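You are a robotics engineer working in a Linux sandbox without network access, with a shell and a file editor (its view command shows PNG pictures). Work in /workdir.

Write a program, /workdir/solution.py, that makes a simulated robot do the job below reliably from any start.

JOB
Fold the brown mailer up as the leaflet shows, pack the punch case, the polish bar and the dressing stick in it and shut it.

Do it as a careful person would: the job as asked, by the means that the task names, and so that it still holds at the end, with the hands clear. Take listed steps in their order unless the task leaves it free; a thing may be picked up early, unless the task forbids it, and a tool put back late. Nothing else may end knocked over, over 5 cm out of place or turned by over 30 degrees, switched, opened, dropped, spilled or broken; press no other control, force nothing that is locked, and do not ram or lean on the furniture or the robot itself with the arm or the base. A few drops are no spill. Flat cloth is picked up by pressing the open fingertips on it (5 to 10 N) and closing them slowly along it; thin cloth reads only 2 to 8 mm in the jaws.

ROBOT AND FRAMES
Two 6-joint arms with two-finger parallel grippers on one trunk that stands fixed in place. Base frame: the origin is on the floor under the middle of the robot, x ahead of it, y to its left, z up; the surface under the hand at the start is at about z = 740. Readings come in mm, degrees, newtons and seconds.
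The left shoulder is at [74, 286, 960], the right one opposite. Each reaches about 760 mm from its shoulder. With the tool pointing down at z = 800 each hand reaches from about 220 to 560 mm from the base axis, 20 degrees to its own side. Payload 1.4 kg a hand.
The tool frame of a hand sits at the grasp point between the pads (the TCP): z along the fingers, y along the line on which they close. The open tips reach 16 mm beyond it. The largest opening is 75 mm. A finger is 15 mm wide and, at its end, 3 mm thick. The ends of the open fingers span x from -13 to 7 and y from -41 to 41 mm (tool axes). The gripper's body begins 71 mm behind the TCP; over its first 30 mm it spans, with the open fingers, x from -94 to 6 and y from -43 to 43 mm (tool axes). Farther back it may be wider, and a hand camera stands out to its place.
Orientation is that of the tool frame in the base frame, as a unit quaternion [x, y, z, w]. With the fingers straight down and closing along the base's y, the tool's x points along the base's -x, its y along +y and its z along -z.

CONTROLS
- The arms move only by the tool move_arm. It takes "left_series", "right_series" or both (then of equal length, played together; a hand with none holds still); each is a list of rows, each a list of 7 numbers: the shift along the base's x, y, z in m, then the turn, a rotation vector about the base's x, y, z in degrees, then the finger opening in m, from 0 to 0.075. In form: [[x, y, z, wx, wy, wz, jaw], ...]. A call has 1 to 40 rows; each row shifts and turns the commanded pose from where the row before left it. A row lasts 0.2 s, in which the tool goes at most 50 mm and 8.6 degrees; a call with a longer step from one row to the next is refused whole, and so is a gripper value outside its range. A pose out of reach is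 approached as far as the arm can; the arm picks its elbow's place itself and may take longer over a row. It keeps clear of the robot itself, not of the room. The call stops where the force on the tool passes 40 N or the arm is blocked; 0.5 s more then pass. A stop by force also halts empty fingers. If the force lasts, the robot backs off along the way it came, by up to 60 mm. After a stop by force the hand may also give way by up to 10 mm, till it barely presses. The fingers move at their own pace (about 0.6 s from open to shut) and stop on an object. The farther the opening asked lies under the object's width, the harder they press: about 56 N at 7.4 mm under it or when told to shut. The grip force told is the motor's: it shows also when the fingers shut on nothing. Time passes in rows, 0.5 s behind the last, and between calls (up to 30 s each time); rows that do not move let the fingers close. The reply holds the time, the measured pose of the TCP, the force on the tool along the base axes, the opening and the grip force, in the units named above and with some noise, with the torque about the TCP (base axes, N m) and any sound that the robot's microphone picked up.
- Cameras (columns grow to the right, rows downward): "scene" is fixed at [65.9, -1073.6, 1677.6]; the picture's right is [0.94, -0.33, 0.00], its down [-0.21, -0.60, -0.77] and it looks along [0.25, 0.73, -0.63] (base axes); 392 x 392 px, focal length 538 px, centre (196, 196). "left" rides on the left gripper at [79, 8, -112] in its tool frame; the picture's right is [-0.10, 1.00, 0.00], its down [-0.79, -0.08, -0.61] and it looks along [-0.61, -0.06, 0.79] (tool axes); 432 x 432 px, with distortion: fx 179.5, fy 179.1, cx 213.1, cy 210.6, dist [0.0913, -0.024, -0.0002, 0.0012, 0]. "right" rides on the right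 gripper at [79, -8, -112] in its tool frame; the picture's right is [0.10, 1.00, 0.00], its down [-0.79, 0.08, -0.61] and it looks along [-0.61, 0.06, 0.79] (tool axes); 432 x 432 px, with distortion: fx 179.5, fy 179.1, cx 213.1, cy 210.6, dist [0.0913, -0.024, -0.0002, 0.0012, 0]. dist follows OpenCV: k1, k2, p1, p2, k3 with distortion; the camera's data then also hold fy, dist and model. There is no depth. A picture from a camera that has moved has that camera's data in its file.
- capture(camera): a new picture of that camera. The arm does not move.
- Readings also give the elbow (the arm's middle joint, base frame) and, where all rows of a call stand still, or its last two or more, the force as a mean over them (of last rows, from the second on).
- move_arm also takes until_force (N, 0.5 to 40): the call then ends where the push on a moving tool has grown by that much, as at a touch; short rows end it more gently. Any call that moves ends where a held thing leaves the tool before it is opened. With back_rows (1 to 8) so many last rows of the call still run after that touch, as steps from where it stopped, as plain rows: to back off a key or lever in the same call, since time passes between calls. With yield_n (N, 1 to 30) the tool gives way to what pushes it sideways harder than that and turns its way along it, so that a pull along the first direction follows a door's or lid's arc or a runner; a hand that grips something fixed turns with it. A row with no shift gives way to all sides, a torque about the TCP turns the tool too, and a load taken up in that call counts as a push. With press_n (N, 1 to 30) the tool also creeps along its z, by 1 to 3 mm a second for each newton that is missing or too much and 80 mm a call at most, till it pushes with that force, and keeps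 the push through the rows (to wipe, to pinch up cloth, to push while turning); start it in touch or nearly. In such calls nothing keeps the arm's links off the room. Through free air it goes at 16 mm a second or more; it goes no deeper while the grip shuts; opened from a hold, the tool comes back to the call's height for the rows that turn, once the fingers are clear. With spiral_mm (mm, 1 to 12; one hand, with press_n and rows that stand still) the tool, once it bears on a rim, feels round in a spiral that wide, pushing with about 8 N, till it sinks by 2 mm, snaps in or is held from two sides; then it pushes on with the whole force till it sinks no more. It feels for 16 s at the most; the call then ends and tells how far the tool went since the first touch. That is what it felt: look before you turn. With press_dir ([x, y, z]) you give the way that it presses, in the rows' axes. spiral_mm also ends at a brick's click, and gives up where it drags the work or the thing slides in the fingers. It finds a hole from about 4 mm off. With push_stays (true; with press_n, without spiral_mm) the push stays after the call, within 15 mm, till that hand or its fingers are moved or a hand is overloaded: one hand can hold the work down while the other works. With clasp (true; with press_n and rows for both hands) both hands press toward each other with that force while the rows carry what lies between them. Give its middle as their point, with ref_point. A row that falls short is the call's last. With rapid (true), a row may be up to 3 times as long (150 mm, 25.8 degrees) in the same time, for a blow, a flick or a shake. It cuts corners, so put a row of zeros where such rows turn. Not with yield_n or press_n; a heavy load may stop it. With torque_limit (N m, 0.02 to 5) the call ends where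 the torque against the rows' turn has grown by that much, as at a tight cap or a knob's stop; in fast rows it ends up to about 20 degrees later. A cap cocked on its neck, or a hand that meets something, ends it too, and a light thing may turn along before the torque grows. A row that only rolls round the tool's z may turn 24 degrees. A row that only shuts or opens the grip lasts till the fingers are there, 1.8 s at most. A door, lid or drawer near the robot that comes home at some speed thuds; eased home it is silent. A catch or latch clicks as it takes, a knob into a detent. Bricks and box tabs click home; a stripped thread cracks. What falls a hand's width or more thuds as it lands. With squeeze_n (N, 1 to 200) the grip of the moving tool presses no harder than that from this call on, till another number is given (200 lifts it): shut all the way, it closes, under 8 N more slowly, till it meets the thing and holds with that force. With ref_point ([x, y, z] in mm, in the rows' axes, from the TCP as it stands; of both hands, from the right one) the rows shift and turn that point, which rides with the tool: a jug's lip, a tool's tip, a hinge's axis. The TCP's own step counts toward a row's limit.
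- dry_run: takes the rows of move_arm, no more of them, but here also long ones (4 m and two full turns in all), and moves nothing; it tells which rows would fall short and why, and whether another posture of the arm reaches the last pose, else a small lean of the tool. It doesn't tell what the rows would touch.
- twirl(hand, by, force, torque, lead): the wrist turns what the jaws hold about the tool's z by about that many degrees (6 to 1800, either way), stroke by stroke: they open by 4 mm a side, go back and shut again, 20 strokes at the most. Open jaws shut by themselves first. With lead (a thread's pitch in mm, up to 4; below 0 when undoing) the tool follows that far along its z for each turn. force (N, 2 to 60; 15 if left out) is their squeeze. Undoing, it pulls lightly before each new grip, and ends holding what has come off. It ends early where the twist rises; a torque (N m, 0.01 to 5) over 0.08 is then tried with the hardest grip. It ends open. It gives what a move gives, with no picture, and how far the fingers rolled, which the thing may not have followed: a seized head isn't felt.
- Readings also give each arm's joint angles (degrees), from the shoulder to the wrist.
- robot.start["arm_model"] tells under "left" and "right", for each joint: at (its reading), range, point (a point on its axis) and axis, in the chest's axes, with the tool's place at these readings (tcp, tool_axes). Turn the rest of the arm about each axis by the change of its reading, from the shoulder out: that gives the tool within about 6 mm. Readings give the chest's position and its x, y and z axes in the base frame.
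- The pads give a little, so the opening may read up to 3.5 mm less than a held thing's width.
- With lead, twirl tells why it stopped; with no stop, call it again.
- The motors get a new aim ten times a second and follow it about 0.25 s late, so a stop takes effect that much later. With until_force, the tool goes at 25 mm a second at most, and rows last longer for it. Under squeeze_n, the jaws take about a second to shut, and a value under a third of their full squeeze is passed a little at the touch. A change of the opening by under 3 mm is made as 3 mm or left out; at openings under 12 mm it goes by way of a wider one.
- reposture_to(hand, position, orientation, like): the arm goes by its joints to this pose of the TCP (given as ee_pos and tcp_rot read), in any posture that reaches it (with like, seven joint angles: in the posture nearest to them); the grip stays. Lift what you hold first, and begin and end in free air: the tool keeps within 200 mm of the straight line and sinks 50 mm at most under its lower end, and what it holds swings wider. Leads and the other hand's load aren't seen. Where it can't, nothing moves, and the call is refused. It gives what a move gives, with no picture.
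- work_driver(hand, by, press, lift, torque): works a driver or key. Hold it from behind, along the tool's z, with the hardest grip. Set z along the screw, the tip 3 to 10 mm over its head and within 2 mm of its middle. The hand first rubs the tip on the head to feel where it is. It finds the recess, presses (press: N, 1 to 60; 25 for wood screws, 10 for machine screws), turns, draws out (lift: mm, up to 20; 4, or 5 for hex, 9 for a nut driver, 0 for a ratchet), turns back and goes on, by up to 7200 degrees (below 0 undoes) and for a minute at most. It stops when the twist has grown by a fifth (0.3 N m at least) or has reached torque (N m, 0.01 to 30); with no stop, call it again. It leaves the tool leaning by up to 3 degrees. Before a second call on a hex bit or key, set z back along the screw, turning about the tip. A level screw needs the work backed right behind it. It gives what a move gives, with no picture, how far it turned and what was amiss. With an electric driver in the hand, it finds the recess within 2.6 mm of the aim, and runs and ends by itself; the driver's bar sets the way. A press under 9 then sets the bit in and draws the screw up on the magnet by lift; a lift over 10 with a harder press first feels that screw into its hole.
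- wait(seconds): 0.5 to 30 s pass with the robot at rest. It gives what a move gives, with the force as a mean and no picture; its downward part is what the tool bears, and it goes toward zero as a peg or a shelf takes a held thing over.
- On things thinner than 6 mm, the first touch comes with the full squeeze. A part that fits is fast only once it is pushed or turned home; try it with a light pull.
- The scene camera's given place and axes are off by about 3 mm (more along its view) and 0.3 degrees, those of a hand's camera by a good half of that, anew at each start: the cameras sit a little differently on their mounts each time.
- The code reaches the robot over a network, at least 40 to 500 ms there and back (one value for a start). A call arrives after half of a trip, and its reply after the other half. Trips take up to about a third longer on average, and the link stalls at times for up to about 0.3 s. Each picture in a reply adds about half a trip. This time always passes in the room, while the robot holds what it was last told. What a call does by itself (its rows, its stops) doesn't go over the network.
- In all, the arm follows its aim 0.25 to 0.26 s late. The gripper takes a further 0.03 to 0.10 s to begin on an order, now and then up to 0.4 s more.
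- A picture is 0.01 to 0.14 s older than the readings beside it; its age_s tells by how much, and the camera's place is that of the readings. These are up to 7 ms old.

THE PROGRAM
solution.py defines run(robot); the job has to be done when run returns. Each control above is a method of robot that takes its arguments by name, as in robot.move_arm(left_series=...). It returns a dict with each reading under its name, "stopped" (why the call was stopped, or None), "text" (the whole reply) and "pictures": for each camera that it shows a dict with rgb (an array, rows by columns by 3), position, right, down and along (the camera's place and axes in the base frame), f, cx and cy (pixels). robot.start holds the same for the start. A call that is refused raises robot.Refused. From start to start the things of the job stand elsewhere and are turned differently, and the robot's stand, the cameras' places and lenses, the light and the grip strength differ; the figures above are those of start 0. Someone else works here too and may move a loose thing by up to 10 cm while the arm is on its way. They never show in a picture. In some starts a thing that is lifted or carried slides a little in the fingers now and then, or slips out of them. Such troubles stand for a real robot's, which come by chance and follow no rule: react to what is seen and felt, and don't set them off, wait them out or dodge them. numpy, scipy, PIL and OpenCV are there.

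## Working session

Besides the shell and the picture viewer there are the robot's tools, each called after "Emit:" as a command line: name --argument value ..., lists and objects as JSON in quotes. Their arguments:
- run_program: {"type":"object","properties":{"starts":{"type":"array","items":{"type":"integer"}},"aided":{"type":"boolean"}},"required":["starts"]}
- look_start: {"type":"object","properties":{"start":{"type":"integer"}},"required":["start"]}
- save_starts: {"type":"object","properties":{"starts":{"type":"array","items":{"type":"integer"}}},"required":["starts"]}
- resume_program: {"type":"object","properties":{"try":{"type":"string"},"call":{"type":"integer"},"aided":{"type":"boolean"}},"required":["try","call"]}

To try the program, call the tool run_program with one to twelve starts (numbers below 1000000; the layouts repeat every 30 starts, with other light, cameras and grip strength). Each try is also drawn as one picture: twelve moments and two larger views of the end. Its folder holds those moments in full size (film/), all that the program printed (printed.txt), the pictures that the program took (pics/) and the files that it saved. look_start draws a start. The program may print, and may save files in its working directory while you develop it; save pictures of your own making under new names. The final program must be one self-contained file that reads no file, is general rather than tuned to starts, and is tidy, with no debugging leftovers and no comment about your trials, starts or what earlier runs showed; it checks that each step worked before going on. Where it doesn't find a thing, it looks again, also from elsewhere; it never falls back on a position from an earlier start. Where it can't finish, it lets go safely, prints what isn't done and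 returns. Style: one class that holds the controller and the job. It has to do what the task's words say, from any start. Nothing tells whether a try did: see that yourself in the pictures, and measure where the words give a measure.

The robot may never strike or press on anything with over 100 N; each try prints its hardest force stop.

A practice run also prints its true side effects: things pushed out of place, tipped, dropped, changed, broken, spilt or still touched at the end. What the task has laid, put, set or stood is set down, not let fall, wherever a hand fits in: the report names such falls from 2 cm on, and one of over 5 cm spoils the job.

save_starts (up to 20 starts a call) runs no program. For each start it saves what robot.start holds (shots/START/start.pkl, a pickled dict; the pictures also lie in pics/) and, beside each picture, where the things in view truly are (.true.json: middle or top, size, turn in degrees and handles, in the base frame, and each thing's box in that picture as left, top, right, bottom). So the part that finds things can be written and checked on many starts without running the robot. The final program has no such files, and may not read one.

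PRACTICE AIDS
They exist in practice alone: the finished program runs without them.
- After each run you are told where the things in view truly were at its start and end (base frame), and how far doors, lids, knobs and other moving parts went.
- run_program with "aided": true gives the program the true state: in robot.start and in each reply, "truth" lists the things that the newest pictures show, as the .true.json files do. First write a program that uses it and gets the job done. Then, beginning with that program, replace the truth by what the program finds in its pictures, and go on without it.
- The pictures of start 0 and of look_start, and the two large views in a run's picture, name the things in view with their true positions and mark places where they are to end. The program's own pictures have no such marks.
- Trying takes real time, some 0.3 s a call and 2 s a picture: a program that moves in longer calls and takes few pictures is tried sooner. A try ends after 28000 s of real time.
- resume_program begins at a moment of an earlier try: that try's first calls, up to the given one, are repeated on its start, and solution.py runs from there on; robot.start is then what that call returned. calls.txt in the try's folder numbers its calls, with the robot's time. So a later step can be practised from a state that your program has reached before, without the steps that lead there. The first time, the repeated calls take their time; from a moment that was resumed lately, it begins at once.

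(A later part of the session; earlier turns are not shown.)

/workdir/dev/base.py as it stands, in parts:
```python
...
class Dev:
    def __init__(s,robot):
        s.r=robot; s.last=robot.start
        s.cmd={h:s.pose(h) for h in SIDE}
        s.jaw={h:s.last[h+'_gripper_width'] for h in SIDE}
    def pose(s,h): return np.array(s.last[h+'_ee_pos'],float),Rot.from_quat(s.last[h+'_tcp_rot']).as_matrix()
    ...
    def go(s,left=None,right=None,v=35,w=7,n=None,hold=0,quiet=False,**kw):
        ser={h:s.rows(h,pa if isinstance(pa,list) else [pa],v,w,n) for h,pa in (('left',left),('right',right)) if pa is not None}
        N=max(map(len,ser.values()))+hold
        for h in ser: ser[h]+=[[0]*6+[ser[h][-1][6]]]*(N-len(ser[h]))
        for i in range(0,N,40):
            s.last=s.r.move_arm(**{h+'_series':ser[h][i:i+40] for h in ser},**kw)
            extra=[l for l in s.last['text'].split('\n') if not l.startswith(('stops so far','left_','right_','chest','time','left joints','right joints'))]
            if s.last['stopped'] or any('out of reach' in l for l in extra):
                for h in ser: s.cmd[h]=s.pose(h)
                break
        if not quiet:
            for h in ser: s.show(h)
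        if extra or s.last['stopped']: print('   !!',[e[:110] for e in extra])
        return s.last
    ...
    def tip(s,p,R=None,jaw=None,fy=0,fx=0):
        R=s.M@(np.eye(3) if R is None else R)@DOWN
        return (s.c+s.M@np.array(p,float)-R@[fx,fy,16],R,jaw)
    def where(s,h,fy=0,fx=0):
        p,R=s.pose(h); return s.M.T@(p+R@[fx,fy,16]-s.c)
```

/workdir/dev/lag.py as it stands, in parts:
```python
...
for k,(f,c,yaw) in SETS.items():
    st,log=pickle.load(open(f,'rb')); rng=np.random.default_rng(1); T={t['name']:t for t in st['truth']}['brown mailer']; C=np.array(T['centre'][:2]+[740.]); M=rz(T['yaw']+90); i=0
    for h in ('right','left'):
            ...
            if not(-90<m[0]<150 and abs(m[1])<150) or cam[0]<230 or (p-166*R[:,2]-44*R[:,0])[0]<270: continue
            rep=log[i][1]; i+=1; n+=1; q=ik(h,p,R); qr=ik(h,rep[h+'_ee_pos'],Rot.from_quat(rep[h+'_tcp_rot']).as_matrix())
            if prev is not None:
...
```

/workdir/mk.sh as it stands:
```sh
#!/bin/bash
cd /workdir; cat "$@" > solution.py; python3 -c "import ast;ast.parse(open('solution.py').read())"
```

```bash
cd /workdir && cat > dev/base2.py <<'EOF'
import numpy as np, json, cv2, pickle, builtins
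from scipy.spatial.transform import Rotation as Rot
np.set_printoptions(precision=1,suppress=True,linewidth=200)
_LOG=None
def print(*a):
    global _LOG
    _LOG=_LOG or open('log.txt','w'); builtins.print(*a,file=_LOG,flush=True)
DOWN=np.diag([-1.,1.,-1.])
SIDE={'left':1,'right':-1}
def rx(a): return Rot.from_euler('x',a,degrees=True).as_matrix()
def ry(a): return Rot.from_euler('y',a,degrees=True).as_matrix()
def rz(a): return Rot.from_euler('z',a,degrees=True).as_matrix()
def rv(v): return Rot.from_rotvec(v,degrees=True).as_matrix()
def vr(R): return Rot.from_matrix(R).as_rotvec(degrees=True)
LO=np.array([-148,-88,2,-88,2,-118.]); HI=np.array([173,118,175,88,178,118.])
def ik(h,p,R):
    s=SIDE[h]
    W=np.asarray(p,float)-44*R[:,0]-166.3*R[:,2]-[60,300*s,960]
    psi=np.degrees(np.arctan2(W[1],W[0]))
    phi,al,ga=Rot.from_matrix(rz(-psi)@R@DOWN).as_euler('YXZ',degrees=True)
    r=np.hypot(W[0],W[1])-20+74*np.sin(np.radians(phi)); z=W[2]+74*np.cos(np.radians(phi))
    d=np.hypot(r,z); L1,L2=264,252.24
    c=(d*d-L1*L1-L2*L2)/(2*L1*L2)
    if c>1: return None
    e=np.arccos(c)
    q2=np.degrees(np.arctan2(r,z)-np.arctan2(L2*np.sin(e),L1+L2*c))
    q3=np.degrees(e)+13.76
    return np.array([-s*psi,q2,q3,phi+180-q2-q3,90+s*al,s*ga])
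def chain(h,q):
    s=SIDE[h]; A=rz(-s*q[0]); o=np.array([60,300*s,960.]); sh=o+A@[20,0,0]; y=A[:,1]
    el=sh+A@ry(q[1])@[0,0,264]; w1=el+A@ry(q[1]+q[2]-13.76)@[0,0,252.24]
    B=A@ry(q[1]+q[2]+q[3]-180); W=w1+B@[0,0,-74]; C=B@rx(s*(q[4]-90)); R=C@rz(s*q[5])@DOWN
    return np.array([o,sh,el,w1,W,W]),np.array([[0,0,-s],y,y,y,s*B[:,0],s*C[:,2]]),W+44*R[:,0]+166.3*R[:,2],R
def fk(h,q): return chain(h,q)[2:]
def margin(h,p,R):
    q=ik(h,p,R)
    if q is None: return -99
    return min((q-LO).min(),(HI-q).min(),q[2]-20)
CAL27={'left':[0.12,0.45,-0.06,-1.42,-0.36,-1.41,-6.51,1.85,1.66,0.16,-0.35,-0.01],'right':[0.16,0.67,0.3,0.52,1.2,0.41,1.46,0.77,-1.01,-0.04,-0.65,0.01]}
BAND=np.array([.17,.42,.42,.3,.32,.32])
class Dev:
    """poses are (TCP, R) in the mailer frame"""
    def __init__(s,robot,cal=CAL27,c=(372.1,45),yaw=0.7):
        s.r=robot; s.last=robot.start; s.cal={h:np.array(cal[h]) for h in SIDE}
        s.c=np.array([*c,740.]); s.M=rz(yaw); s.qc={};s.want={};s.trim={};s.z={}
        for h in SIDE: s.reset(h)
        s.jaw={h:s.last[h+'_gripper_width'] for h in SIDE}
    def reset(s,h): s.qc[h]=s.q(h); s.want[h]=s.pose(h); s.trim[h]=np.zeros(6); s.z[h]=np.zeros(6)
    def q(s,h): return ik(h,s.last[h+'_ee_pos'],Rot.from_quat(s.last[h+'_tcp_rot']).as_matrix())
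    def pose(s,h):
        e=s.cal[h]; p,R=fk(h,s.q(h)+e[:6]); o=np.array([60,300*SIDE[h],960.]); B=rv(e[9:12])
        return s.M.T@(o+B@(p-o)+e[6:9]-s.c),s.M.T@B@R
    def joints(s,h,p,R):
        e=s.cal[h]; o=np.array([60,300*SIDE[h],960.]); B=rv(e[9:12])
        q=ik(h,o+B.T@(s.c+s.M@p-e[6:9]-o),B.T@s.M@R)
        if q is None: raise RuntimeError(f'out of reach {h} {p}')
        return q-e[:6]
    def steps(s,h,path,v,w,n=None):
        p0,R0=s.want[h]; out=[]; j=s.jaw[h]
        for wp in path:
            p,R=wp[:2]; p=p0 if p is None else np.array(p,float); R=R0 if R is None else R; j0=j
            if len(wp)>2 and wp[2] is not None: j=wp[2]
            d=p-p0; r=vr(R@R0.T)
            k=n or int(max(1,np.ceil(np.linalg.norm(d)/v),np.ceil(np.linalg.norm(r)/w)))
            out+=[(p0+d*t/k,rv(r*t/k)@R0,j) for t in range(1,k+1)]
            p0,R0=p,R
        return out
    def rows(s,h,steps):
        out=[]; q0=s.joints(h,*s.want[h]); p0,R0=fk(h,s.qc[h])
        for p,R,j in steps:
            q=s.joints(h,p,R); s.z[h]=np.clip(s.z[h]+(q-q0)/0.1,-1,1); q0=q
            s.qc[h]=q+BAND*s.z[h]+s.trim[h]; p1,R1=fk(h,s.qc[h])
            out.append([*((p1-p0)/1000),*vr(R1@R0.T),min(j,75)/1000]); p0,R0=p1,R1
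        s.want[h]=(p,R); s.jaw[h]=j
        return out
    def go(s,left=None,right=None,v=35,w=7,n=None,hold=0,quiet=False,**kw):
        st={h:s.steps(h,pa if isinstance(pa,list) else [pa],v,w,n) for h,pa in (('left',left),('right',right)) if pa is not None}
        N=max(map(len,st.values()))+hold
        for h in st: st[h]+=[st[h][-1]]*(N-len(st[h]))
        for i in range(0,N,40):
            s.last=s.r.move_arm(**{h+'_series':s.rows(h,st[h][i:i+40]) for h in st},**kw)
            extra=[l for l in s.last['text'].split('\n') if not l.startswith(('stops so far','left_','right_','chest','time','left joints','right joints'))]
            if s.last['stopped'] or any('out of reach' in l for l in extra):
                for h in st: s.reset(h)
                break
        if not quiet:
            for h in st: s.show(h)
        if extra or s.last['stopped']: print('   !!',[e[:130] for e in extra])
        return s.last
    def settle(s,*hs,tol=0.8,quiet=True):
        for it in range(4):
            bad=[h for h in hs if np.linalg.norm(s.pose(h)[0]-s.want[h][0])>tol]
            if not bad: break
            for h in bad:
                e=s.joints(h,*s.want[h])-s.q(h); z=np.where(abs(e)>0.06,np.sign(e),s.z[h])
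                s.trim[h]+=np.where(z==s.z[h],e,0); s.z[h]=z
            s.go(**{h:(None,None) for h in bad},hold=1,quiet=quiet)
        if quiet:
            for h in hs: s.show(h,f'settled {it}')
    def show(s,h,tag=''):
        p,R=s.pose(h); c,C=s.want[h]
        print(f"t{s.last['time']} {h[0]} tip{p+16*R[:,2]} err{p-c} {vr(R@C.T)} F{s.last[h+'_force']} jaw {s.last[h+'_gripper_width']} {tag}")
    def snap(s,cam): return s.r.capture(camera=cam)
    def angles(s,cam='scene',tag=''):
        r=s.r.capture(camera=cam) if cam else s.last
        T={t['name'].replace('brown mailer ',''):t for t in r.get('truth',[])}
        m=T.get('brown mailer')
        print('   >>',tag,(m['centre'],m['yaw'],m['tilt']) if m else None,{''.join(w[0] for w in n.split()):t['now'] for n,t in sorted(T.items()) if 'now' in t and abs(t['now'])>0.5})
        return T
def at(p,R=np.eye(3),jaw=None,f=(0,0,16)):
    R=R@DOWN; return (np.array(p,float)-R@f,R,jaw)
EOF
cat > dev/e5.py <<'EOF'
def run(robot):
    d=Dev(robot)
    d.go(left=at([-40,250,200]),right=at([0,-176,60],rx(2.3),75,(0,37.5,16)))
    F=(0,37.5,16); y0=-177
    d.go(right=at([0,y0,10],rx(2.3),75,F),v=15); d.settle('right'); d.snap('right')
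    d.go(right=at([0,y0,-8],rx(2.3),75,F),v=5,hold=2)
    d.go(right=(None,None,60),hold=6,squeeze_n=4); d.angles('right')
    for a in (10,20,30,40,50):
        d.go(right=[at([0,y0,-8],rx(-b),None,F) for b in (a-5,a)]); d.angles('right',a)
    d.angles()
    d.go(right=(None,None,75),hold=3); d.angles('right')
    d.go(right=at([0,y0+40,80],rx(-50),75,F),v=15); d.angles('right'); d.angles()
    robot.wait(seconds=10); d.angles()
EOF
./mk.sh dev/base2.py dev/e5.py
```

```text
(no output)
```

Emit:
run_program --starts '[27]' --aided true

```text
start 27: the program ran to its end; ended at 46 s after 28 calls; force stops 0; side effects: none; picture: runs/014_start27/film.png
truly, at the start (base frame, mm): brown mailer middle [372.0, 45.0, 741.0], turned -89.0 degrees; punch case middle [620.0, 321.0, 748.0], turned 93.0 degrees; brown mailer inside top [376.0, 45.0, 743.0], turned -89.0 degrees; polish bar middle [560.0, -230.0, 748.0], turned 149.0 degrees; dressing stick middle [361.0, -315.0, 748.0], turned -6.0 degrees; brown mailer right inner wall middle [376.0, -169.0, 741.0], turned to 0.0 degrees (shut 90.0, open 0.0); brown mailer right wall top middle [375.0, -130.0, 741.0], turned to 0.0 degrees (shut 90.0, open 0.0); brown mailer right outer wall middle [375.0, -90.0, 741.0], turned to -0.0 degrees (shut 90.0, open 0.0); brown mailer left front ear middle [276.0, 165.0, 741.0], turned to -0.0 degrees (shut 90.0, open 0.0); brown mailer left outer wall middle [370.0, 180.0, 741.0], turned to -0.0 degrees (shut 90.0, open 0.0); brown mailer right back ear middle [469.0, -75.0, 741.0], turned to 0.0 degrees (shut 90.0, open 0.0); brown mailer front wall middle [277.0, 43.0, 741.0], turned to -0.0 degrees (shut 90.0, open 0.0); brown mailer right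 front ear middle [280.0, -78.0, 741.0], turned to -0.0 degrees (shut 90.0, open 0.0); brown mailer left wall top middle [370.0, 220.0, 741.0], turned to 0.0 degrees (shut 90.0, open 0.0); brown mailer left inner wall middle [369.0, 259.0, 741.0], turned to 0.0 degrees (shut 90.0, open 0.0); brown mailer left back ear middle [465.0, 168.0, 741.0], turned to 0.0 degrees (shut 90.0, open 0.0)
truly, at the end (base frame, mm): brown mailer middle [373.0, 46.0, 742.0], turned -89.0 degrees; punch case middle [620.0, 321.0, 748.0], turned 93.0 degrees; brown mailer inside top [377.0, 46.0, 743.0], turned -89.0 degrees; polish bar middle [560.0, -230.0, 748.0], turned 149.0 degrees; dressing stick middle [361.0, -315.0, 748.0], turned -6.0 degrees; brown mailer right wall top middle [375.0, -129.0, 742.0], turned to -0.5 degrees (shut 90.0, open 0.0); brown mailer right inner wall middle [376.0, -167.0, 751.0], turned to 15.8 degrees (shut 90.0, open 0.0); brown mailer right outer wall middle [375.0, -89.0, 742.0], turned to 0.0 degrees (shut 90.0, open 0.0); brown mailer right back ear middle [469.0, -74.0, 742.0], turned to 0.0 degrees (shut 90.0, open 0.0); brown mailer right front ear middle [280.0, -77.0, 742.0], turned to -0.0 degrees (shut 90.0, open 0.0); brown mailer back wall middle [468.0, 47.0, 742.0], turned to -0.0 degrees (shut 90.0, open 0.0); brown mailer front wall middle [277.0, 44.0, 742.0], turned to 0.0 degrees (shut 90.0, open 0.0); brown mailer left inner wall middle [369.0, 260.0, 742.0], turned to -0.0 degrees (shut 90.0, open 0.0); brown mailer left wall top middle [370.0, 220.0, 742.0], turned to -0.0 degrees (shut 90.0, open 0.0); brown mailer left outer wall middle [370.0, 181.0, 742.0], turned to 0.0 degrees (shut 90.0, open 0.0); brown mailer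 left front ear middle [276.0, 166.0, 742.0], turned to 0.0 degrees (shut 90.0, open 0.0)
truly, parts that move: brown mailer right inner wall turns from 90 (shut) to 0 (open) degrees: 0 at the start, 0 to 39.8 on the way, 15.8 at the end; brown mailer right wall top turns from 90 (shut) to 0 (open) degrees: 0 at the start, -0.5 to 11.9 on the way, -0.5 at the end; brown mailer right outer wall turns from 90 (shut) to 0 (open) degrees: -0 at the start, -0 to -0 on the way, 0 at the end; brown mailer left front ear turns from 90 (shut) to 0 (open) degrees: -0 at the start, -0 to -0 on the way, 0 at the end; brown mailer left outer wall turns from 90 (shut) to 0 (open) degrees: -0 at the start, -0 to -0 on the way, 0 at the end; brown mailer right back ear turns from 90 (shut) to 0 (open) degrees: 0 at the start, 0 to 0 on the way, 0 at the end; brown mailer front wall turns from 90 (shut) to 0 (open) degrees: -0 at the start, -0 to -0 on the way, 0 at the end; brown mailer right front ear turns from 90 (shut) to 0 (open) degrees: -0 at the start, -0 to -0 on the way, -0 at the end
```

```bash
cd /workdir && cat $(ls -d runs/* | tail -1)/log.txt; python3 mont.py 014 '*' s=0.8 k=5 r=1,99
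```

```text
t1.9 l tip[-38.1 250.8 197.9] err[ 1.9  0.8 -2.1] [ 0.1  0.  -0.1] F[1.7, -0.4, 2.4] jaw 75.1 
t1.9 r tip[  -1.1 -212.3   59.5] err[-1.   1.2  1. ] [ 0.2  0.4 -0.2] F[-0.3, 0.4, 0.5] jaw 75.1 
t3.6 r tip[  -0.9 -214.2    7.9] err[-0.7  0.2 -0.6] [ 0.2  0.5 -0.2] F[0.4, 0.0, 2.3] jaw 75.1 
t8.8 r tip[  -0.5 -214.5    8.1] err[-0.5 -0.  -0.4] [-0.1  0.   0.1] F[0.7, 0.8, -1.3] jaw 75.1 settled 3
t11.4 r tip[   0.9 -214.7   -1.2] err[ 0.8 -0.3  8.3] [ 0.1 -0.3  0. ] F[-0.6, 1.2, 6.0] jaw 75.1 
t18.5 r tip[   0.6 -215.3   -1.4] err[ 0.5 -0.8  8.1] [-0.1 -0.3  0.3] F[-1.0, -1.4, 5.9] jaw 70.0 
   >>  ([372.0, 44.0, 742.0], -89.0, 0) {}
t21.0 r tip[   0.9 -215.2    7.3] err[ 0.9 -1.4  8.8] [0.2 0.  0.2] F[-1.8, -1.6, 4.5] jaw 66.3 
   >> 10 ([373.0, 45.0, 741.0], -89.0, 0) {'riw': 7.9, 'rwt': 3.9}
t22.8 r tip[   0.2 -213.6   14.1] err[ 0.2 -1.4  9.3] [ 0.1 -0.2  0.2] F[-3.5, -3.4, 5.0] jaw 66.3 
   >> 20 ([373.0, 45.0, 741.0], -89.0, 0) {'riw': 13.0, 'rwt': 8.8}
t24.6 r tip[  -0.4 -211.2   20.9] err[-0.4 -1.7 10.2] [0.1 0.2 0.2] F[-3.9, -4.5, 5.0] jaw 66.0 
   >> 30 ([373.0, 45.0, 741.0], -89.0, 0) {'riw': 20.0, 'rwt': 11.6}
t26.4 r tip[  -0.1 -207.1   26.7] err[-0.2 -1.3 10.6] [-0.4  0.1  0.4] F[-5.1, -5.9, 4.9] jaw 66.0 
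   >> 40 ([373.0, 45.0, 741.0], -89.0, 0) {'riw': 30.2, 'rwt': 11.9}
t28.2 r tip[   0.1 -202.3   31.6] err[ 0.  -1.2 10.8] [-0.3  0.3  0.3] F[-5.6, -6.5, 4.3] jaw 66.0 
   >> 50 ([373.0, 45.0, 741.0], -89.0, 0) {'riw': 39.8, 'rwt': 11.9}
   >>  ([373.0, 45.0, 741.0], -89.0, 0) {'riw': 39.8, 'rwt': 11.9}
t31.6 r tip[   0.8 -202.7   33.6] err[ 0.7 -1.6 12.8] [-0.4  0.3  0.3] F[1.6, 0.2, 0.4] jaw 75.1 
   >>  ([373.0, 46.0, 742.0], -89.0, 0) {'riw': 15.8}
t33.4 r tip[   0.6 -196.4   34.8] err[0. 0. 0.] [0. 0. 0.] F[7.0, 6.5, -3.2] jaw 75.1 
   !! ['right hand out of reach, approached as far as the arm can: row 2 (row 2: joint 4 at its end (1 is at the shoulder); short by 14.0 ']
   >>  ([373.0, 46.0, 742.0], -89.0, 0) {'riw': 15.8}
   >>  ([373.0, 46.0, 742.0], -89.0, 0) {'riw': 15.8}
   >>  ([373.0, 46.0, 742.0], -89.0, 0) {'riw': 15.8}
runs/014_start27 (1038, 1730, 3)
```

```bash
cd /workdir
cat > dev/e6.py <<'EOF'
def run(robot):
    d=Dev(robot)
    d.go(left=at([-40,330,200]),right=at([0,-100,160],rz(90),75))
    p0,R0=fk('right',d.qc['right']); first=True
    def probe(tip,R,jaw):
        nonlocal first
        R=R@DOWN; p=np.array(tip)-16*R[:,2]
        if margin('right',p,R)<0: return None
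        t=robot.dry_run(right_series=[[*((p-p0)/1000),*vr(R@R0.T),jaw/1000]])
        if first: print(t); first=False
        return t['text']
    for name,R in [('v90',rz(90)),('b15',ry(-15)@rz(90)),('b30',ry(-30)@rz(90)),('b45',ry(-45)@rz(90)),('b60',ry(-60)@rz(90)),('v0',rz(0)),('v0b30',ry(-30)),('side45',rx(45)),('sh45',rz(45)@ry(-45))]:
        for y in (0,-130):
            lo,hi=150,470; why=''
            for i in range(5):
                x=(lo+hi)/2; t=probe([x,y,745],R,75)
                if t is None or 'short' in t and 'row 1' in t: lo=x; why=(t or 'ik')[:150]
                else: hi=x
            print(name,y,hi,why)
EOF
./mk.sh dev/base2.py dev/e6.py
```

```text
(no output)
```

Emit:
run_program --starts '[27]'

```text
start 27: the program ran to its end; ended at 36 s after 90 calls; force stops 0; side effects: none; picture: runs/015_start27/film.png
truly, at the start (base frame, mm): brown mailer middle [372.0, 45.0, 741.0], turned -89.0 degrees; punch case middle [620.0, 321.0, 748.0], turned 93.0 degrees; brown mailer inside top [376.0, 45.0, 743.0], turned -89.0 degrees; polish bar middle [560.0, -230.0, 748.0], turned 149.0 degrees; dressing stick middle [361.0, -315.0, 748.0], turned -6.0 degrees; brown mailer right inner wall middle [376.0, -169.0, 741.0], turned to 0.0 degrees (shut 90.0, open 0.0); brown mailer right wall top middle [375.0, -130.0, 741.0], turned to 0.0 degrees (shut 90.0, open 0.0); brown mailer right outer wall middle [375.0, -90.0, 741.0], turned to -0.0 degrees (shut 90.0, open 0.0); brown mailer left front ear middle [276.0, 165.0, 741.0], turned to -0.0 degrees (shut 90.0, open 0.0); brown mailer left outer wall middle [370.0, 180.0, 741.0], turned to -0.0 degrees (shut 90.0, open 0.0); brown mailer right back ear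 middle [469.0, -75.0, 741.0], turned to 0.0 degrees (shut 90.0, open 0.0); brown mailer front wall middle [277.0, 43.0, 741.0], turned to -0.0 degrees (shut 90.0, open 0.0); brown mailer right front ear middle [280.0, -78.0, 741.0], turned to -0.0 degrees (shut 90.0, open 0.0); brown mailer left wall top middle [370.0, 220.0, 741.0], turned to 0.0 degrees (shut 90.0, open 0.0); brown mailer left inner wall middle [369.0, 259.0, 741.0], turned to 0.0 degrees (shut 90.0, open 0.0); brown mailer left back ear middle [465.0, 168.0, 741.0], turned to 0.0 degrees (shut 90.0, open 0.0)
truly, at the end (base frame, mm): brown mailer middle [372.0, 45.0, 741.0], turned -89.0 degrees; punch case middle [620.0, 321.0, 748.0], turned 93.0 degrees; brown mailer inside top [376.0, 45.0, 743.0], turned -89.0 degrees; polish bar middle [560.0, -230.0, 748.0], turned 149.0 degrees; dressing stick middle [361.0, -315.0, 748.0], turned -6.0 degrees; brown mailer right outer wall middle [375.0, -90.0, 741.0], turned to -0.0 degrees (shut 90.0, open 0.0); brown mailer right wall top middle [375.0, -130.0, 741.0], turned to 0.0 degrees (shut 90.0, open 0.0); brown mailer right back ear middle [469.0, -75.0, 741.0], turned to 0.0 degrees (shut 90.0, open 0.0); brown mailer right front ear middle [280.0, -78.0, 741.0], turned to -0.0 degrees (shut 90.0, open 0.0); brown mailer right inner wall middle [376.0, -169.0, 741.0], turned to 0.0 degrees (shut 90.0, open 0.0); brown mailer back wall middle [468.0, 47.0, 741.0], turned to -0.0 degrees (shut 90.0, open 0.0); brown mailer front wall middle [277.0, 43.0, 741.0], turned to -0.0 degrees (shut 90.0, open 0.0); brown mailer left inner wall middle [369.0, 259.0, 741.0], turned to 0.0 degrees (shut 90.0, open 0.0); brown mailer right lid wing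 middle [564.0, -66.0, 741.0], turned to 0.0 degrees (shut 90.0, open 0.0); brown mailer left wall top middle [370.0, 220.0, 741.0], turned to 0.0 degrees (shut 90.0, open 0.0); brown mailer lid middle [562.0, 48.0, 741.0], turned to -0.0 degrees (shut 90.0, open 0.0)
truly, parts that move: brown mailer right inner wall turns from 90 (shut) to 0 (open) degrees: 0 at the start, 0 to 0 on the way, 0 at the end; brown mailer right wall top turns from 90 (shut) to 0 (open) degrees: 0 at the start, 0 to 0 on the way, 0 at the end; brown mailer right outer wall turns from 90 (shut) to 0 (open) degrees: -0 at the start, -0 to -0 on the way, -0 at the end; brown mailer left front ear turns from 90 (shut) to 0 (open) degrees: -0 at the start, -0 to -0 on the way, -0 at the end; brown mailer left outer wall turns from 90 (shut) to 0 (open) degrees: -0 at the start, -0 to -0 on the way, -0 at the end; brown mailer right back ear turns from 90 (shut) to 0 (open) degrees: 0 at the start, 0 to 0 on the way, 0 at the end; brown mailer front wall turns from 90 (shut) to 0 (open) degrees: -0 at the start, -0 to -0 on the way, -0 at the end; brown mailer right front ear turns from 90 (shut) to 0 (open) degrees: -0 at the start, -0 to -0 on the way, -0 at the end
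```

```bash
cd /workdir && cat $(ls -d runs/* | tail -1)/log.txt | cut -c1-400
```

```text
t3.3 l tip[-38.4 329.6 200.1] err[ 1.5 -0.4  0.1] [ 0.2 -0.1 -0.1] F[-2.6, -0.5, -0.3] jaw 75.1 
t3.3 r tip[  0.1 -97.9 160.1] err[0.1 2.  0.1] [0.1 0.1 0. ] F[-4.3, -3.3, -1.7] jaw 75.1 
{'stopped': None, 'text': 'every row is in reach', 'every row is in reach': '', 'pictures': {}}
v90 0 230.0 right hand would fall short: row 1 (row 1: the arm would meet the robot's body; short by 10.0 mm and 0.0 degrees; no clear posture reaches the last po
v90 -130 230.0 right hand would fall short: row 1 (row 1: the arm would meet the robot's body; short by 11.0 mm and 0.0 degrees; no clear posture reaches the last po
b15 0 250.0 right hand would fall short: row 1 (row 1: the arm would meet the robot's body; short by 9.0 mm and 1.0 degrees; no clear posture reaches the last pos
b15 -130 250.0 right hand would fall short: row 1 (row 1: the arm would meet the robot's body; short by 10.0 mm and 1.0 degrees; no clear posture reaches the last po
b30 0 260.0 right hand would fall short: row 1 (row 1: the arm would meet the robot's body; short by 16.0 mm and 2.0 degrees; no clear posture reaches the last po
b30 -130 260.0 right hand would fall short: row 1 (row 1: the arm would meet the robot's body; short by 17.0 mm and 2.0 degrees; no clear posture reaches the last po
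b45 0 310.0 right hand would fall short: row 1 (row 1: the arm would meet the robot's body; short by 8.0 mm and 2.0 degrees; no clear posture reaches the last pos
b45 -130 320.0 right hand would fall short: row 1 (row 1: the arm would meet the robot's body; short by 4.0 mm and 1.0 degrees; no clear posture reaches the last pos
b60 0 360.0 right hand would fall short: row 1 (row 1: the arm would meet the robot's body; short by 8.0 mm and 3.0 degrees; no clear posture reaches the last pos
b60 -130 390.0 right hand would fall short: row 1 (row 1: the arm would meet the robot's body; short by 4.0 mm and 1.0 degrees; no clear posture reaches the last pos
v0 0 170.0 right hand would fall short: row 1 (row 1: the arm would meet the robot's body; short by 23.0 mm and 8.0 degrees; no clear posture reaches the last po
v0 -130 170.0 right hand would fall short: row 1 (row 1: the arm would meet the robot's body; short by 24.0 mm and 8.0 degrees; no clear posture reaches the last po
v0b30 0 330.0 right hand would fall short: row 1 (row 1: the arm would meet the robot's body; short by 4.0 mm and 2.0 degrees; no clear posture reaches the last pos
v0b30 -130 330.0 right hand would fall short: row 1 (row 1: the arm would meet the robot's body; short by 4.0 mm and 2.0 degrees; no clear posture reaches the last pos
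side45 0 270.0 right hand would fall short: row 1 (row 1: the arm would meet the robot's body; short by 6.0 mm and 3.0 degrees; no clear posture reaches the last pos
side45 -130 270.0 right hand would fall short: row 1 (row 1: the arm would meet the robot's body; short by 7.0 mm and 3.0 degrees; no clear posture reaches the last pos
sh45 0 280.0 right hand would fall short: row 1 (row 1: the arm would meet the robot's body; short by 15.0 mm and 5.0 degrees; no clear posture reaches the last po
sh45 -130 280.0 right hand would fall short: row 1 (row 1: the arm would meet the robot's body; short by 15.0 mm and 5.0 degrees; no clear posture reaches the last po
```

```bash
cd /workdir
cat > dev/f1.py <<'EOF'
import builtins
exec(open('dev/base2.py').read()); print=builtins.print
for x0 in (340,370,400,430):
    for y in (-70,0,70):
        row=[]
        for tilt in (-30,-15,0,15,30,45):
            best=None
            for a in range(0,70,2):
                p,R,_=at([x0-58,y,743],ry(a)@rx(tilt)@rz(90),75,(0,-37.5,16))
                if margin('right',p,R)<3: break
                best=a
            row.append(best)
        print(x0,y,row)
EOF
python3 dev/f1.py
```

```text
340 -70 [24, 36, 46, 52, 60, 68]
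340 0 [4, 26, 40, 50, 60, 68]
340 70 [None, 8, 30, 44, 60, 68]
370 -70 [20, 32, 40, 48, 56, 62]
370 0 [0, 22, 34, 46, 56, 66]
370 70 [None, 2, 24, 40, 54, 68]
400 -70 [16, 28, 36, 44, 50, 58]
400 0 [None, 16, 30, 40, 50, 62]
400 70 [None, None, 18, 34, 48, 64]
430 -70 [10, 22, 32, 40, 46, 54]
430 0 [None, 12, 24, 36, 46, 56]
430 70 [None, None, 12, 28, 42, 58]
```

```bash
cd /workdir && cat >> dev/base2.py <<'EOF'
def track(d,T):
    m=T.get('brown mailer')
    if m is None: return
    c=np.array(m['centre'][:2]+[740.]); M=rz(m['yaw']+90)
    for h in SIDE:
        p,R=d.want[h]; d.want[h]=(M.T@(d.M@p+d.c-c),M.T@d.M@R)
    d.c,d.M=c,M
EOF
cat > dev/e7.py <<'EOF'
def run(robot):
    d=Dev(robot)
    F=(7,-37.5,16); y=-35; B=rx(20)@rz(90)
    P=lambda z,a,j=None:at([-59.5,y,z],ry(a)@B,j,F)
    d.go(left=at([-40,300,200]),right=P(60,-2.3,75))
    d.go(right=P(10,-2.3),v=15); d.settle('right'); d.snap('right')
    d.go(right=P(-8,-2.3),v=5,hold=2)
    d.go(right=(None,None,0),hold=2,squeeze_n=5); d.angles('right')
    for a in (20,45):
        d.go(right=[P(-8,b) for b in (a-15,a-10,a-5,a)]); d.angles('right',a)
    d.go(right=(None,None,75),hold=3); d.angles('right')
    d.go(right=[P(0,b) for b in (30,15,0)]); d.angles('right')
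    # grip the wall
    B=rz(90)
    G=lambda a,r,j=None,off=0,dz=0:at(np.array([-59,y,1.5+dz])+ry(a-90)@[off,0,r],ry(a-90)@B,j)
    d.go(right=G(58,42,75,-5),v=10); d.angles('right'); d.angles()
    d.go(right=[G(58,36,j) for j in (60,45,30,15,0)],n=2,squeeze_n=25); d.angles('right')
    for a in (90,114):
        d.go(right=[G(b,36,dz=-3) for b in (a-18,a-12,a-6,a)],squeeze_n=200); d.angles('right',a)
    d.go(right=[G(b,36,dz=-1) for b in (106,98,90)]); d.angles('right')
    d.go(right=G(90,36,30),hold=3); d.angles('right')
    d.go(right=G(90,120)); d.angles('right'); d.angles()
EOF
./mk.sh dev/base2.py dev/e7.py
```

```text
(no output)
```

Emit:
run_program --starts '[27]' --aided true

```text
start 27: the program ran to its end; ended at 49 s after 31 calls; force stops 0; side effects: none; picture: runs/016_start27/film.png
truly, at the start (base frame, mm): brown mailer middle [372.0, 45.0, 741.0], turned -89.0 degrees; punch case middle [620.0, 321.0, 748.0], turned 93.0 degrees; brown mailer inside top [376.0, 45.0, 743.0], turned -89.0 degrees; polish bar middle [560.0, -230.0, 748.0], turned 149.0 degrees; dressing stick middle [361.0, -315.0, 748.0], turned -6.0 degrees; brown mailer right inner wall middle [376.0, -169.0, 741.0], turned to 0.0 degrees (shut 90.0, open 0.0); brown mailer right wall top middle [375.0, -130.0, 741.0], turned to 0.0 degrees (shut 90.0, open 0.0); brown mailer right outer wall middle [375.0, -90.0, 741.0], turned to -0.0 degrees (shut 90.0, open 0.0); brown mailer left front ear middle [276.0, 165.0, 741.0], turned to -0.0 degrees (shut 90.0, open 0.0); brown mailer left outer wall middle [370.0, 180.0, 741.0], turned to -0.0 degrees (shut 90.0, open 0.0); brown mailer right back ear middle [469.0, -75.0, 741.0], turned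 to 0.0 degrees (shut 90.0, open 0.0); brown mailer front wall middle [277.0, 43.0, 741.0], turned to -0.0 degrees (shut 90.0, open 0.0); brown mailer right front ear middle [280.0, -78.0, 741.0], turned to -0.0 degrees (shut 90.0, open 0.0); brown mailer left wall top middle [370.0, 220.0, 741.0], turned to 0.0 degrees (shut 90.0, open 0.0); brown mailer left inner wall middle [369.0, 259.0, 741.0], turned to 0.0 degrees (shut 90.0, open 0.0); brown mailer left back ear middle [465.0, 168.0, 741.0], turned to 0.0 degrees (shut 90.0, open 0.0)
truly, at the end (base frame, mm): brown mailer middle [378.0, 46.0, 742.0], turned -89.0 degrees; punch case middle [620.0, 321.0, 748.0], turned 93.0 degrees; brown mailer inside top [382.0, 46.0, 743.0], turned -89.0 degrees; polish bar middle [560.0, -230.0, 748.0], turned 149.0 degrees; dressing stick middle [361.0, -315.0, 748.0], turned -6.0 degrees; brown mailer front wall middle [282.0, 45.0, 742.0], turned to 0.0 degrees (shut 90.0, open 0.0); brown mailer right front ear middle [285.0, -77.0, 742.0], turned to 0.0 degrees (shut 90.0, open 0.0); brown mailer right outer wall middle [380.0, -89.0, 742.0], turned to 0.0 degrees (shut 90.0, open 0.0); brown mailer right wall top middle [380.0, -129.0, 742.0], turned to -0.0 degrees (shut 90.0, open 0.0); brown mailer left front ear middle [282.0, 166.0, 742.0], turned to 0.0 degrees (shut 90.0, open 0.0); brown mailer back wall middle [473.0, 47.0, 742.0], turned to -0.0 degrees (shut 90.0, open 0.0); brown mailer right back ear middle [473.0, -74.0, 742.0], turned to 0.0 degrees (shut 90.0, open 0.0); brown mailer left outer wall middle [376.0, 181.0, 742.0], turned to 0.0 degrees (shut 90.0, open 0.0); brown mailer left inner wall middle [374.0, 260.0, 742.0], turned to -0.0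 degrees (shut 90.0, open 0.0); brown mailer right inner wall middle [381.0, -168.0, 742.0], turned to -0.0 degrees (shut 90.0, open 0.0); brown mailer left wall top middle [375.0, 221.0, 742.0], turned to -0.0 degrees (shut 90.0, open 0.0)
truly, parts that move: brown mailer right inner wall turns from 90 (shut) to 0 (open) degrees: 0 at the start, 0 to 0 on the way, -0 at the end; brown mailer right wall top turns from 90 (shut) to 0 (open) degrees: 0 at the start, 0 to 0 on the way, -0 at the end; brown mailer right outer wall turns from 90 (shut) to 0 (open) degrees: -0 at the start, -0 to -0 on the way, 0 at the end; brown mailer left front ear turns from 90 (shut) to 0 (open) degrees: -0 at the start, -0 to -0 on the way, 0 at the end; brown mailer left outer wall turns from 90 (shut) to 0 (open) degrees: -0 at the start, -0 to 0.1 on the way, 0 at the end; brown mailer right back ear turns from 90 (shut) to 0 (open) degrees: 0 at the start, 0 to 0 on the way, 0 at the end; brown mailer front wall turns from 90 (shut) to 0 (open) degrees: -0 at the start, -0 to 0.1 on the way, 0 at the end; brown mailer right front ear turns from 90 (shut) to 0 (open) degrees: -0 at the start, -0 to -0 on the way, 0 at the end
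```

```bash
cd /workdir && cat $(ls -d runs/* | tail -1)/log.txt | cut -c1-250; python3 mont.py 016 '*' s=0.7 k=5 r=1,99
```

```text
t3.5 l tip[-36.9 299.  201.3] err[ 3.  -1.   1.3] [ 0.1 -0.4  0.1] F[-1.5, -0.2, 0.3] jaw 75.1 
t3.5 r tip[-96.8 -27.8  60.2] err[ 0.3  0.6 -0.6] [ 0.1  0.4 -0.1] F[0.3, 0.0, 1.9] jaw 75.1 
t5.2 r tip[-98.1 -29.5   8.9] err[-1.  -1.1 -2. ] [0.  0.3 0.1] F[0.2, -0.2, 1.8] jaw 75.1 
t6.5 r tip[-96.8 -28.6  10.9] err[ 0.3 -0.2  0. ] [-0.2  0.1 -0.1] F[0.3, -0.1, -1.0] jaw 75.1 settled 1
t9.1 r tip[-97.  -28.8   1.2] err[ 0.1 -0.3  8.4] [-0.4  0.2 -0.1] F[-1.5, -1.5, 9.3] jaw 75.1 
t15.4 r tip[-98.  -28.3   1. ] err[-0.9  0.2  8.2] [-0.4  0.2  0.2] F[-1.8, -3.2, 8.0] jaw 66.6 
   >>  ([374.0, 45.0, 742.0], -89.0, 0) {}
t18.1 r tip[-91.6 -26.2  12.1] err[2.2 2.1 5. ] [ 0.4 -0.2 -0.1] F[-5.3, -4.1, 4.5] jaw 49.6 
   >> 20 ([373.0, 46.0, 742.0], -89.0, 0) {}
t21.2 r tip[-85.3 -27.1  19.6] err[-0.9  1.4 -0.7] [0.  0.2 0.5] F[-8.5, -5.8, 2.1] jaw 0.0 
   >> 45 ([372.0, 46.0, 742.0], -90.0, 0) {}
t23.8 r tip[-94.7 -27.5  32.7] err[-9.9  0.7 11.8] [-0.3  3.7 -1.3] F[1.1, 0.0, 1.9] jaw 74.5 
   >>  ([373.0, 46.0, 742.0], -90.0, 0) {}
t27.1 r tip[-100.1  -27.9    4.5] err[-2.9  0.5  2.1] [0.1 0.7 0.1] F[2.1, 3.9, -1.0] jaw 74.8 
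   >>  ([377.0, 46.0, 742.0], -89.0, 0) {}
t29.8 r tip[-87.  -33.9  34.7] err[-1.5  1.1  0.2] [0.  0.1 0.1] F[-0.5, -3.5, 1.5] jaw 74.8 
   >>  ([378.0, 46.0, 742.0], -89.0, 0) {}
   >>  ([378.0, 46.0, 742.0], -89.0, 0) {}
t35.9 r tip[-78.2 -31.1  31.2] err[-0.   3.8 -0.8] [0.4 0.3 0.4] F[-1.3, -1.0, 0.9] jaw 0.0 
   >>  ([378.0, 46.0, 742.0], -89.0, 0) {}
t38.3 r tip[-59.4 -35.2  35. ] err[-0.4 -0.2  0.5] [0.1 0.2 0.2] F[-3.4, -5.0, 1.2] jaw 0.0 
   >> 90 ([378.0, 46.0, 742.0], -89.0, 0) {}
t40.5 r tip[-42.9 -33.1  31.7] err[1.4 1.8 0.4] [ 0.4 -0.1  0.2] F[2.2, 1.8, -0.5] jaw 0.0 
   >> 114 ([378.0, 46.0, 742.0], -89.0, 0) {}
t43.1 r tip[-59.4 -34.2  36.6] err[-0.3  0.8  0.1] [-0.   0.1 -0.1] F[4.6, 6.0, -1.2] jaw 0.0 
   >>  ([378.0, 46.0, 742.0], -89.0, 0) {}
t45.4 r tip[-59.7 -35.2  36.3] err[-0.7 -0.2 -1.2] [-0.1  0.1 -0.1] F[2.4, 1.3, -0.6] jaw 29.9 
   >>  ([378.0, 46.0, 742.0], -89.0, 0) {}
t47.3 r tip[-59.2 -33.6 123.8] err[-0.1  1.5  2.3] [-0.2  0.2  0. ] F[-0.1, -2.3, -1.2] jaw 29.9 
   >>  ([378.0, 46.0, 742.0], -89.0, 0) {}
   >>  ([378.0, 46.0, 742.0], -89.0, 0) {}
runs/016_start27 (906, 1510, 3)
```

```bash
cd /workdir && python3 mont.py 016 right s=2.4 k=3 r=1,12 c=100,150,330,330
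```

```text
runs/016_start27 (432, 1656, 3)
```

View /workdir/v/a.png

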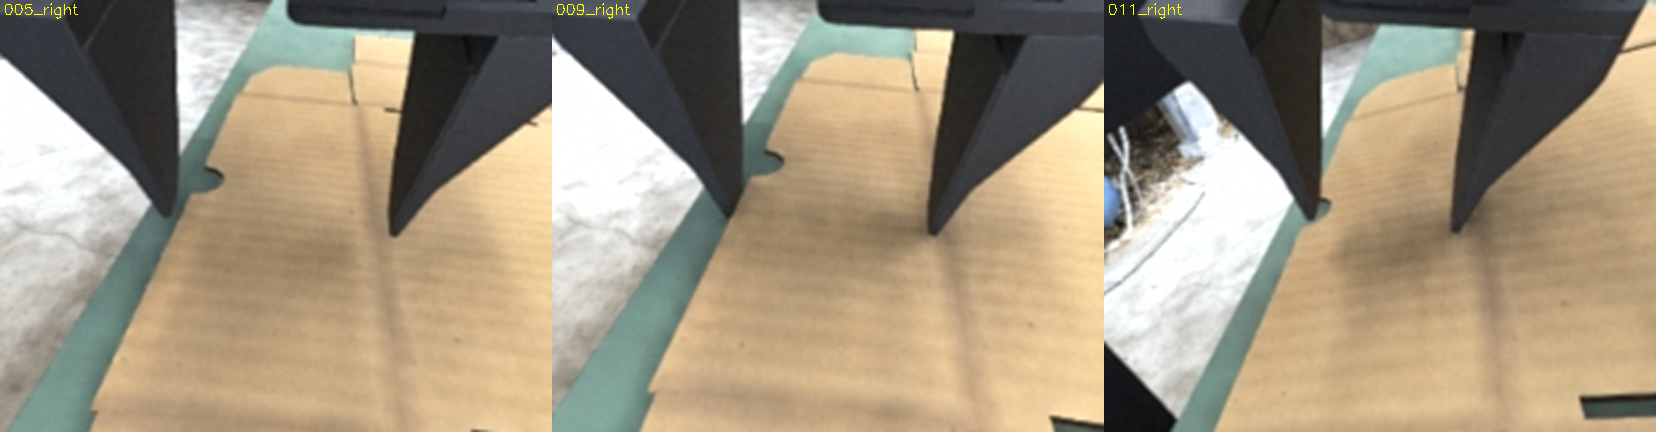

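```bash
cd /workdir && cat > dev/e8.py <<'EOF'
def run(robot):
    d=Dev(robot); global print
    d.go(left=at([-40,300,200]),quiet=True)
    y=-40; out=[]
    for tilt,lean,sq,press,x in [(0,-2.3,5,8,-59),(0,-2.3,10,8,-59),(0,-3.5,10,12,-58),(0,-3.5,16,16,-58),(20,-3.5,10,12,-58),(20,-3.5,16,16,-58),(10,-3.5,10,12,-58),(-10,-3.5,10,12,-58),(0,-1,10,12,-58),(0,-5,10,12,-58),(35,-3.5,10,12,-58)]:
        F=(7 if tilt>=0 else -9,-37.5,16); B=rx(tilt)@rz(90)
        P=lambda z,a,j=None:at([x,y,z],ry(a)@B,j,F)
        d.go(right=P(25,lean,75),quiet=True); d.go(right=P(12,lean),v=15,quiet=True); d.settle('right')
        d.go(right=P(1-press,lean),v=5,hold=2)
        d.go(right=(None,None,60),hold=2,squeeze_n=sq)
        d.go(right=[P(1-press,b) for b in (5,12,18)]); T=d.angles('right',(tilt,lean,sq,press,x))
        d.go(right=[P(1-press,b) for b in (12,5,lean)],quiet=True); d.go(right=P(5,lean,75),hold=2,quiet=True); d.go(right=P(25,lean,75),quiet=True)
        track(d,d.angles('right'))
EOF
./mk.sh dev/base2.py dev/e8.py
```

```text
(no output)
```

Emit:
run_program --starts '[27]' --aided true

```text
start 27: the program ran to its end; ended at 203 s after 146 calls; force stops 0; side effects: none; picture: runs/017_start27/film.png
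truly, at the start (base frame, mm): brown mailer middle [372.0, 45.0, 741.0], turned -89.0 degrees; punch case middle [620.0, 321.0, 748.0], turned 93.0 degrees; brown mailer inside top [376.0, 45.0, 743.0], turned -89.0 degrees; polish bar middle [560.0, -230.0, 748.0], turned 149.0 degrees; dressing stick middle [361.0, -315.0, 748.0], turned -6.0 degrees; brown mailer right inner wall middle [376.0, -169.0, 741.0], turned to 0.0 degrees (shut 90.0, open 0.0); brown mailer right wall top middle [375.0, -130.0, 741.0], turned to 0.0 degrees (shut 90.0, open 0.0); brown mailer right outer wall middle [375.0, -90.0, 741.0], turned to -0.0 degrees (shut 90.0, open 0.0); brown mailer left front ear middle [276.0, 165.0, 741.0], turned to -0.0 degrees (shut 90.0, open 0.0); brown mailer left outer wall middle [370.0, 180.0, 741.0], turned to -0.0 degrees (shut 90.0, open 0.0); brown mailer right back ear middle [469.0, -75.0, 741.0], turned to 0.0 degrees (shut 90.0, open 0.0); brown mailer front wall middle [277.0, 43.0, 741.0], turned to -0.0 degrees (shut 90.0, open 0.0); brown mailer right front ear middle [280.0, -78.0, 741.0], turned to -0.0 degrees (shut 90.0, open 0.0); brown mailer left wall top middle [370.0, 220.0, 741.0], turned to 0.0 degrees (shut 90.0, open 0.0); brown mailer left inner wall middle [369.0, 259.0, 741.0], turned to 0.0 degrees (shut 90.0, open 0.0); brown mailer left back ear middle [465.0, 168.0, 741.0], turned to 0.0 degrees (shut 90.0, open 0.0)
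truly, at the end (base frame, mm): brown mailer middle [427.0, 69.0, 742.0], turned -90.0 degrees; punch case middle [620.0, 321.0, 748.0], turned 93.0 degrees; brown mailer inside top [431.0, 69.0, 743.0], turned -90.0 degrees; polish bar middle [560.0, -230.0, 748.0], turned 149.0 degrees; dressing stick middle [361.0, -315.0, 748.0], turned -6.0 degrees; brown mailer front wall middle [332.0, 68.0, 742.0], turned to -0.1 degrees (shut 90.0, open 0.0); brown mailer right front ear middle [333.0, -53.0, 742.0], turned to 0.2 degrees (shut 90.0, open 0.0); brown mailer right outer wall middle [427.0, -66.0, 742.0], turned to -0.0 degrees (shut 90.0, open 0.0); brown mailer right wall top middle [427.0, -106.0, 742.0], turned to 0.0 degrees (shut 90.0, open 0.0); brown mailer left front ear middle [332.0, 190.0, 742.0], turned to 0.1 degrees (shut 90.0, open 0.0); brown mailer right inner wall middle [427.0, -146.0, 742.0], turned to -0.0 degrees (shut 90.0, open 0.0); brown mailer back wall middle [523.0, 69.0, 742.0], turned to 0.0 degrees (shut 90.0, open 0.0); brown mailer right back ear middle [521.0, -53.0, 742.0], turned to 0.1 degrees (shut 90.0, open 0.0); brown mailer left outer wall middle [427.0, 204.0, 742.0], turned to 0.0 degrees (shut 90.0, open 0.0); brown mailer left inner wall middle [426.0, 283.0, 742.0], turned to -0.0 degrees (shut 90.0, open 0.0); brown mailer left wall top middle [427.0, 243.0, 742.0], turned to -0.0 degrees (shut 90.0, open 0.0)
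truly, parts that move: brown mailer right inner wall turns from 90 (shut) to 0 (open) degrees: 0 at the start, 0 to 0 on the way, -0 at the end; brown mailer right wall top turns from 90 (shut) to 0 (open) degrees: 0 at the start, 0 to 0 on the way, 0 at the end; brown mailer right outer wall turns from 90 (shut) to 0 (open) degrees: -0 at the start, -0 to 0.1 on the way, -0 at the end; brown mailer left front ear turns from 90 (shut) to 0 (open) degrees: -0 at the start, -0 to 0.1 on the way, 0.1 at the end; brown mailer left outer wall turns from 90 (shut) to 0 (open) degrees: -0 at the start, -0 to 0.2 on the way, 0 at the end; brown mailer right back ear turns from 90 (shut) to 0 (open) degrees: 0 at the start, 0 to 0.1 on the way, 0.1 at the end; brown mailer front wall turns from 90 (shut) to 0 (open) degrees: -0 at the start, -0.2 to 0.5 on the way, -0.1 at the end; brown mailer right front ear turns from 90 (shut) to 0 (open) degrees: -0 at the start, -0 to 0.2 on the way, 0.2 at the end
```

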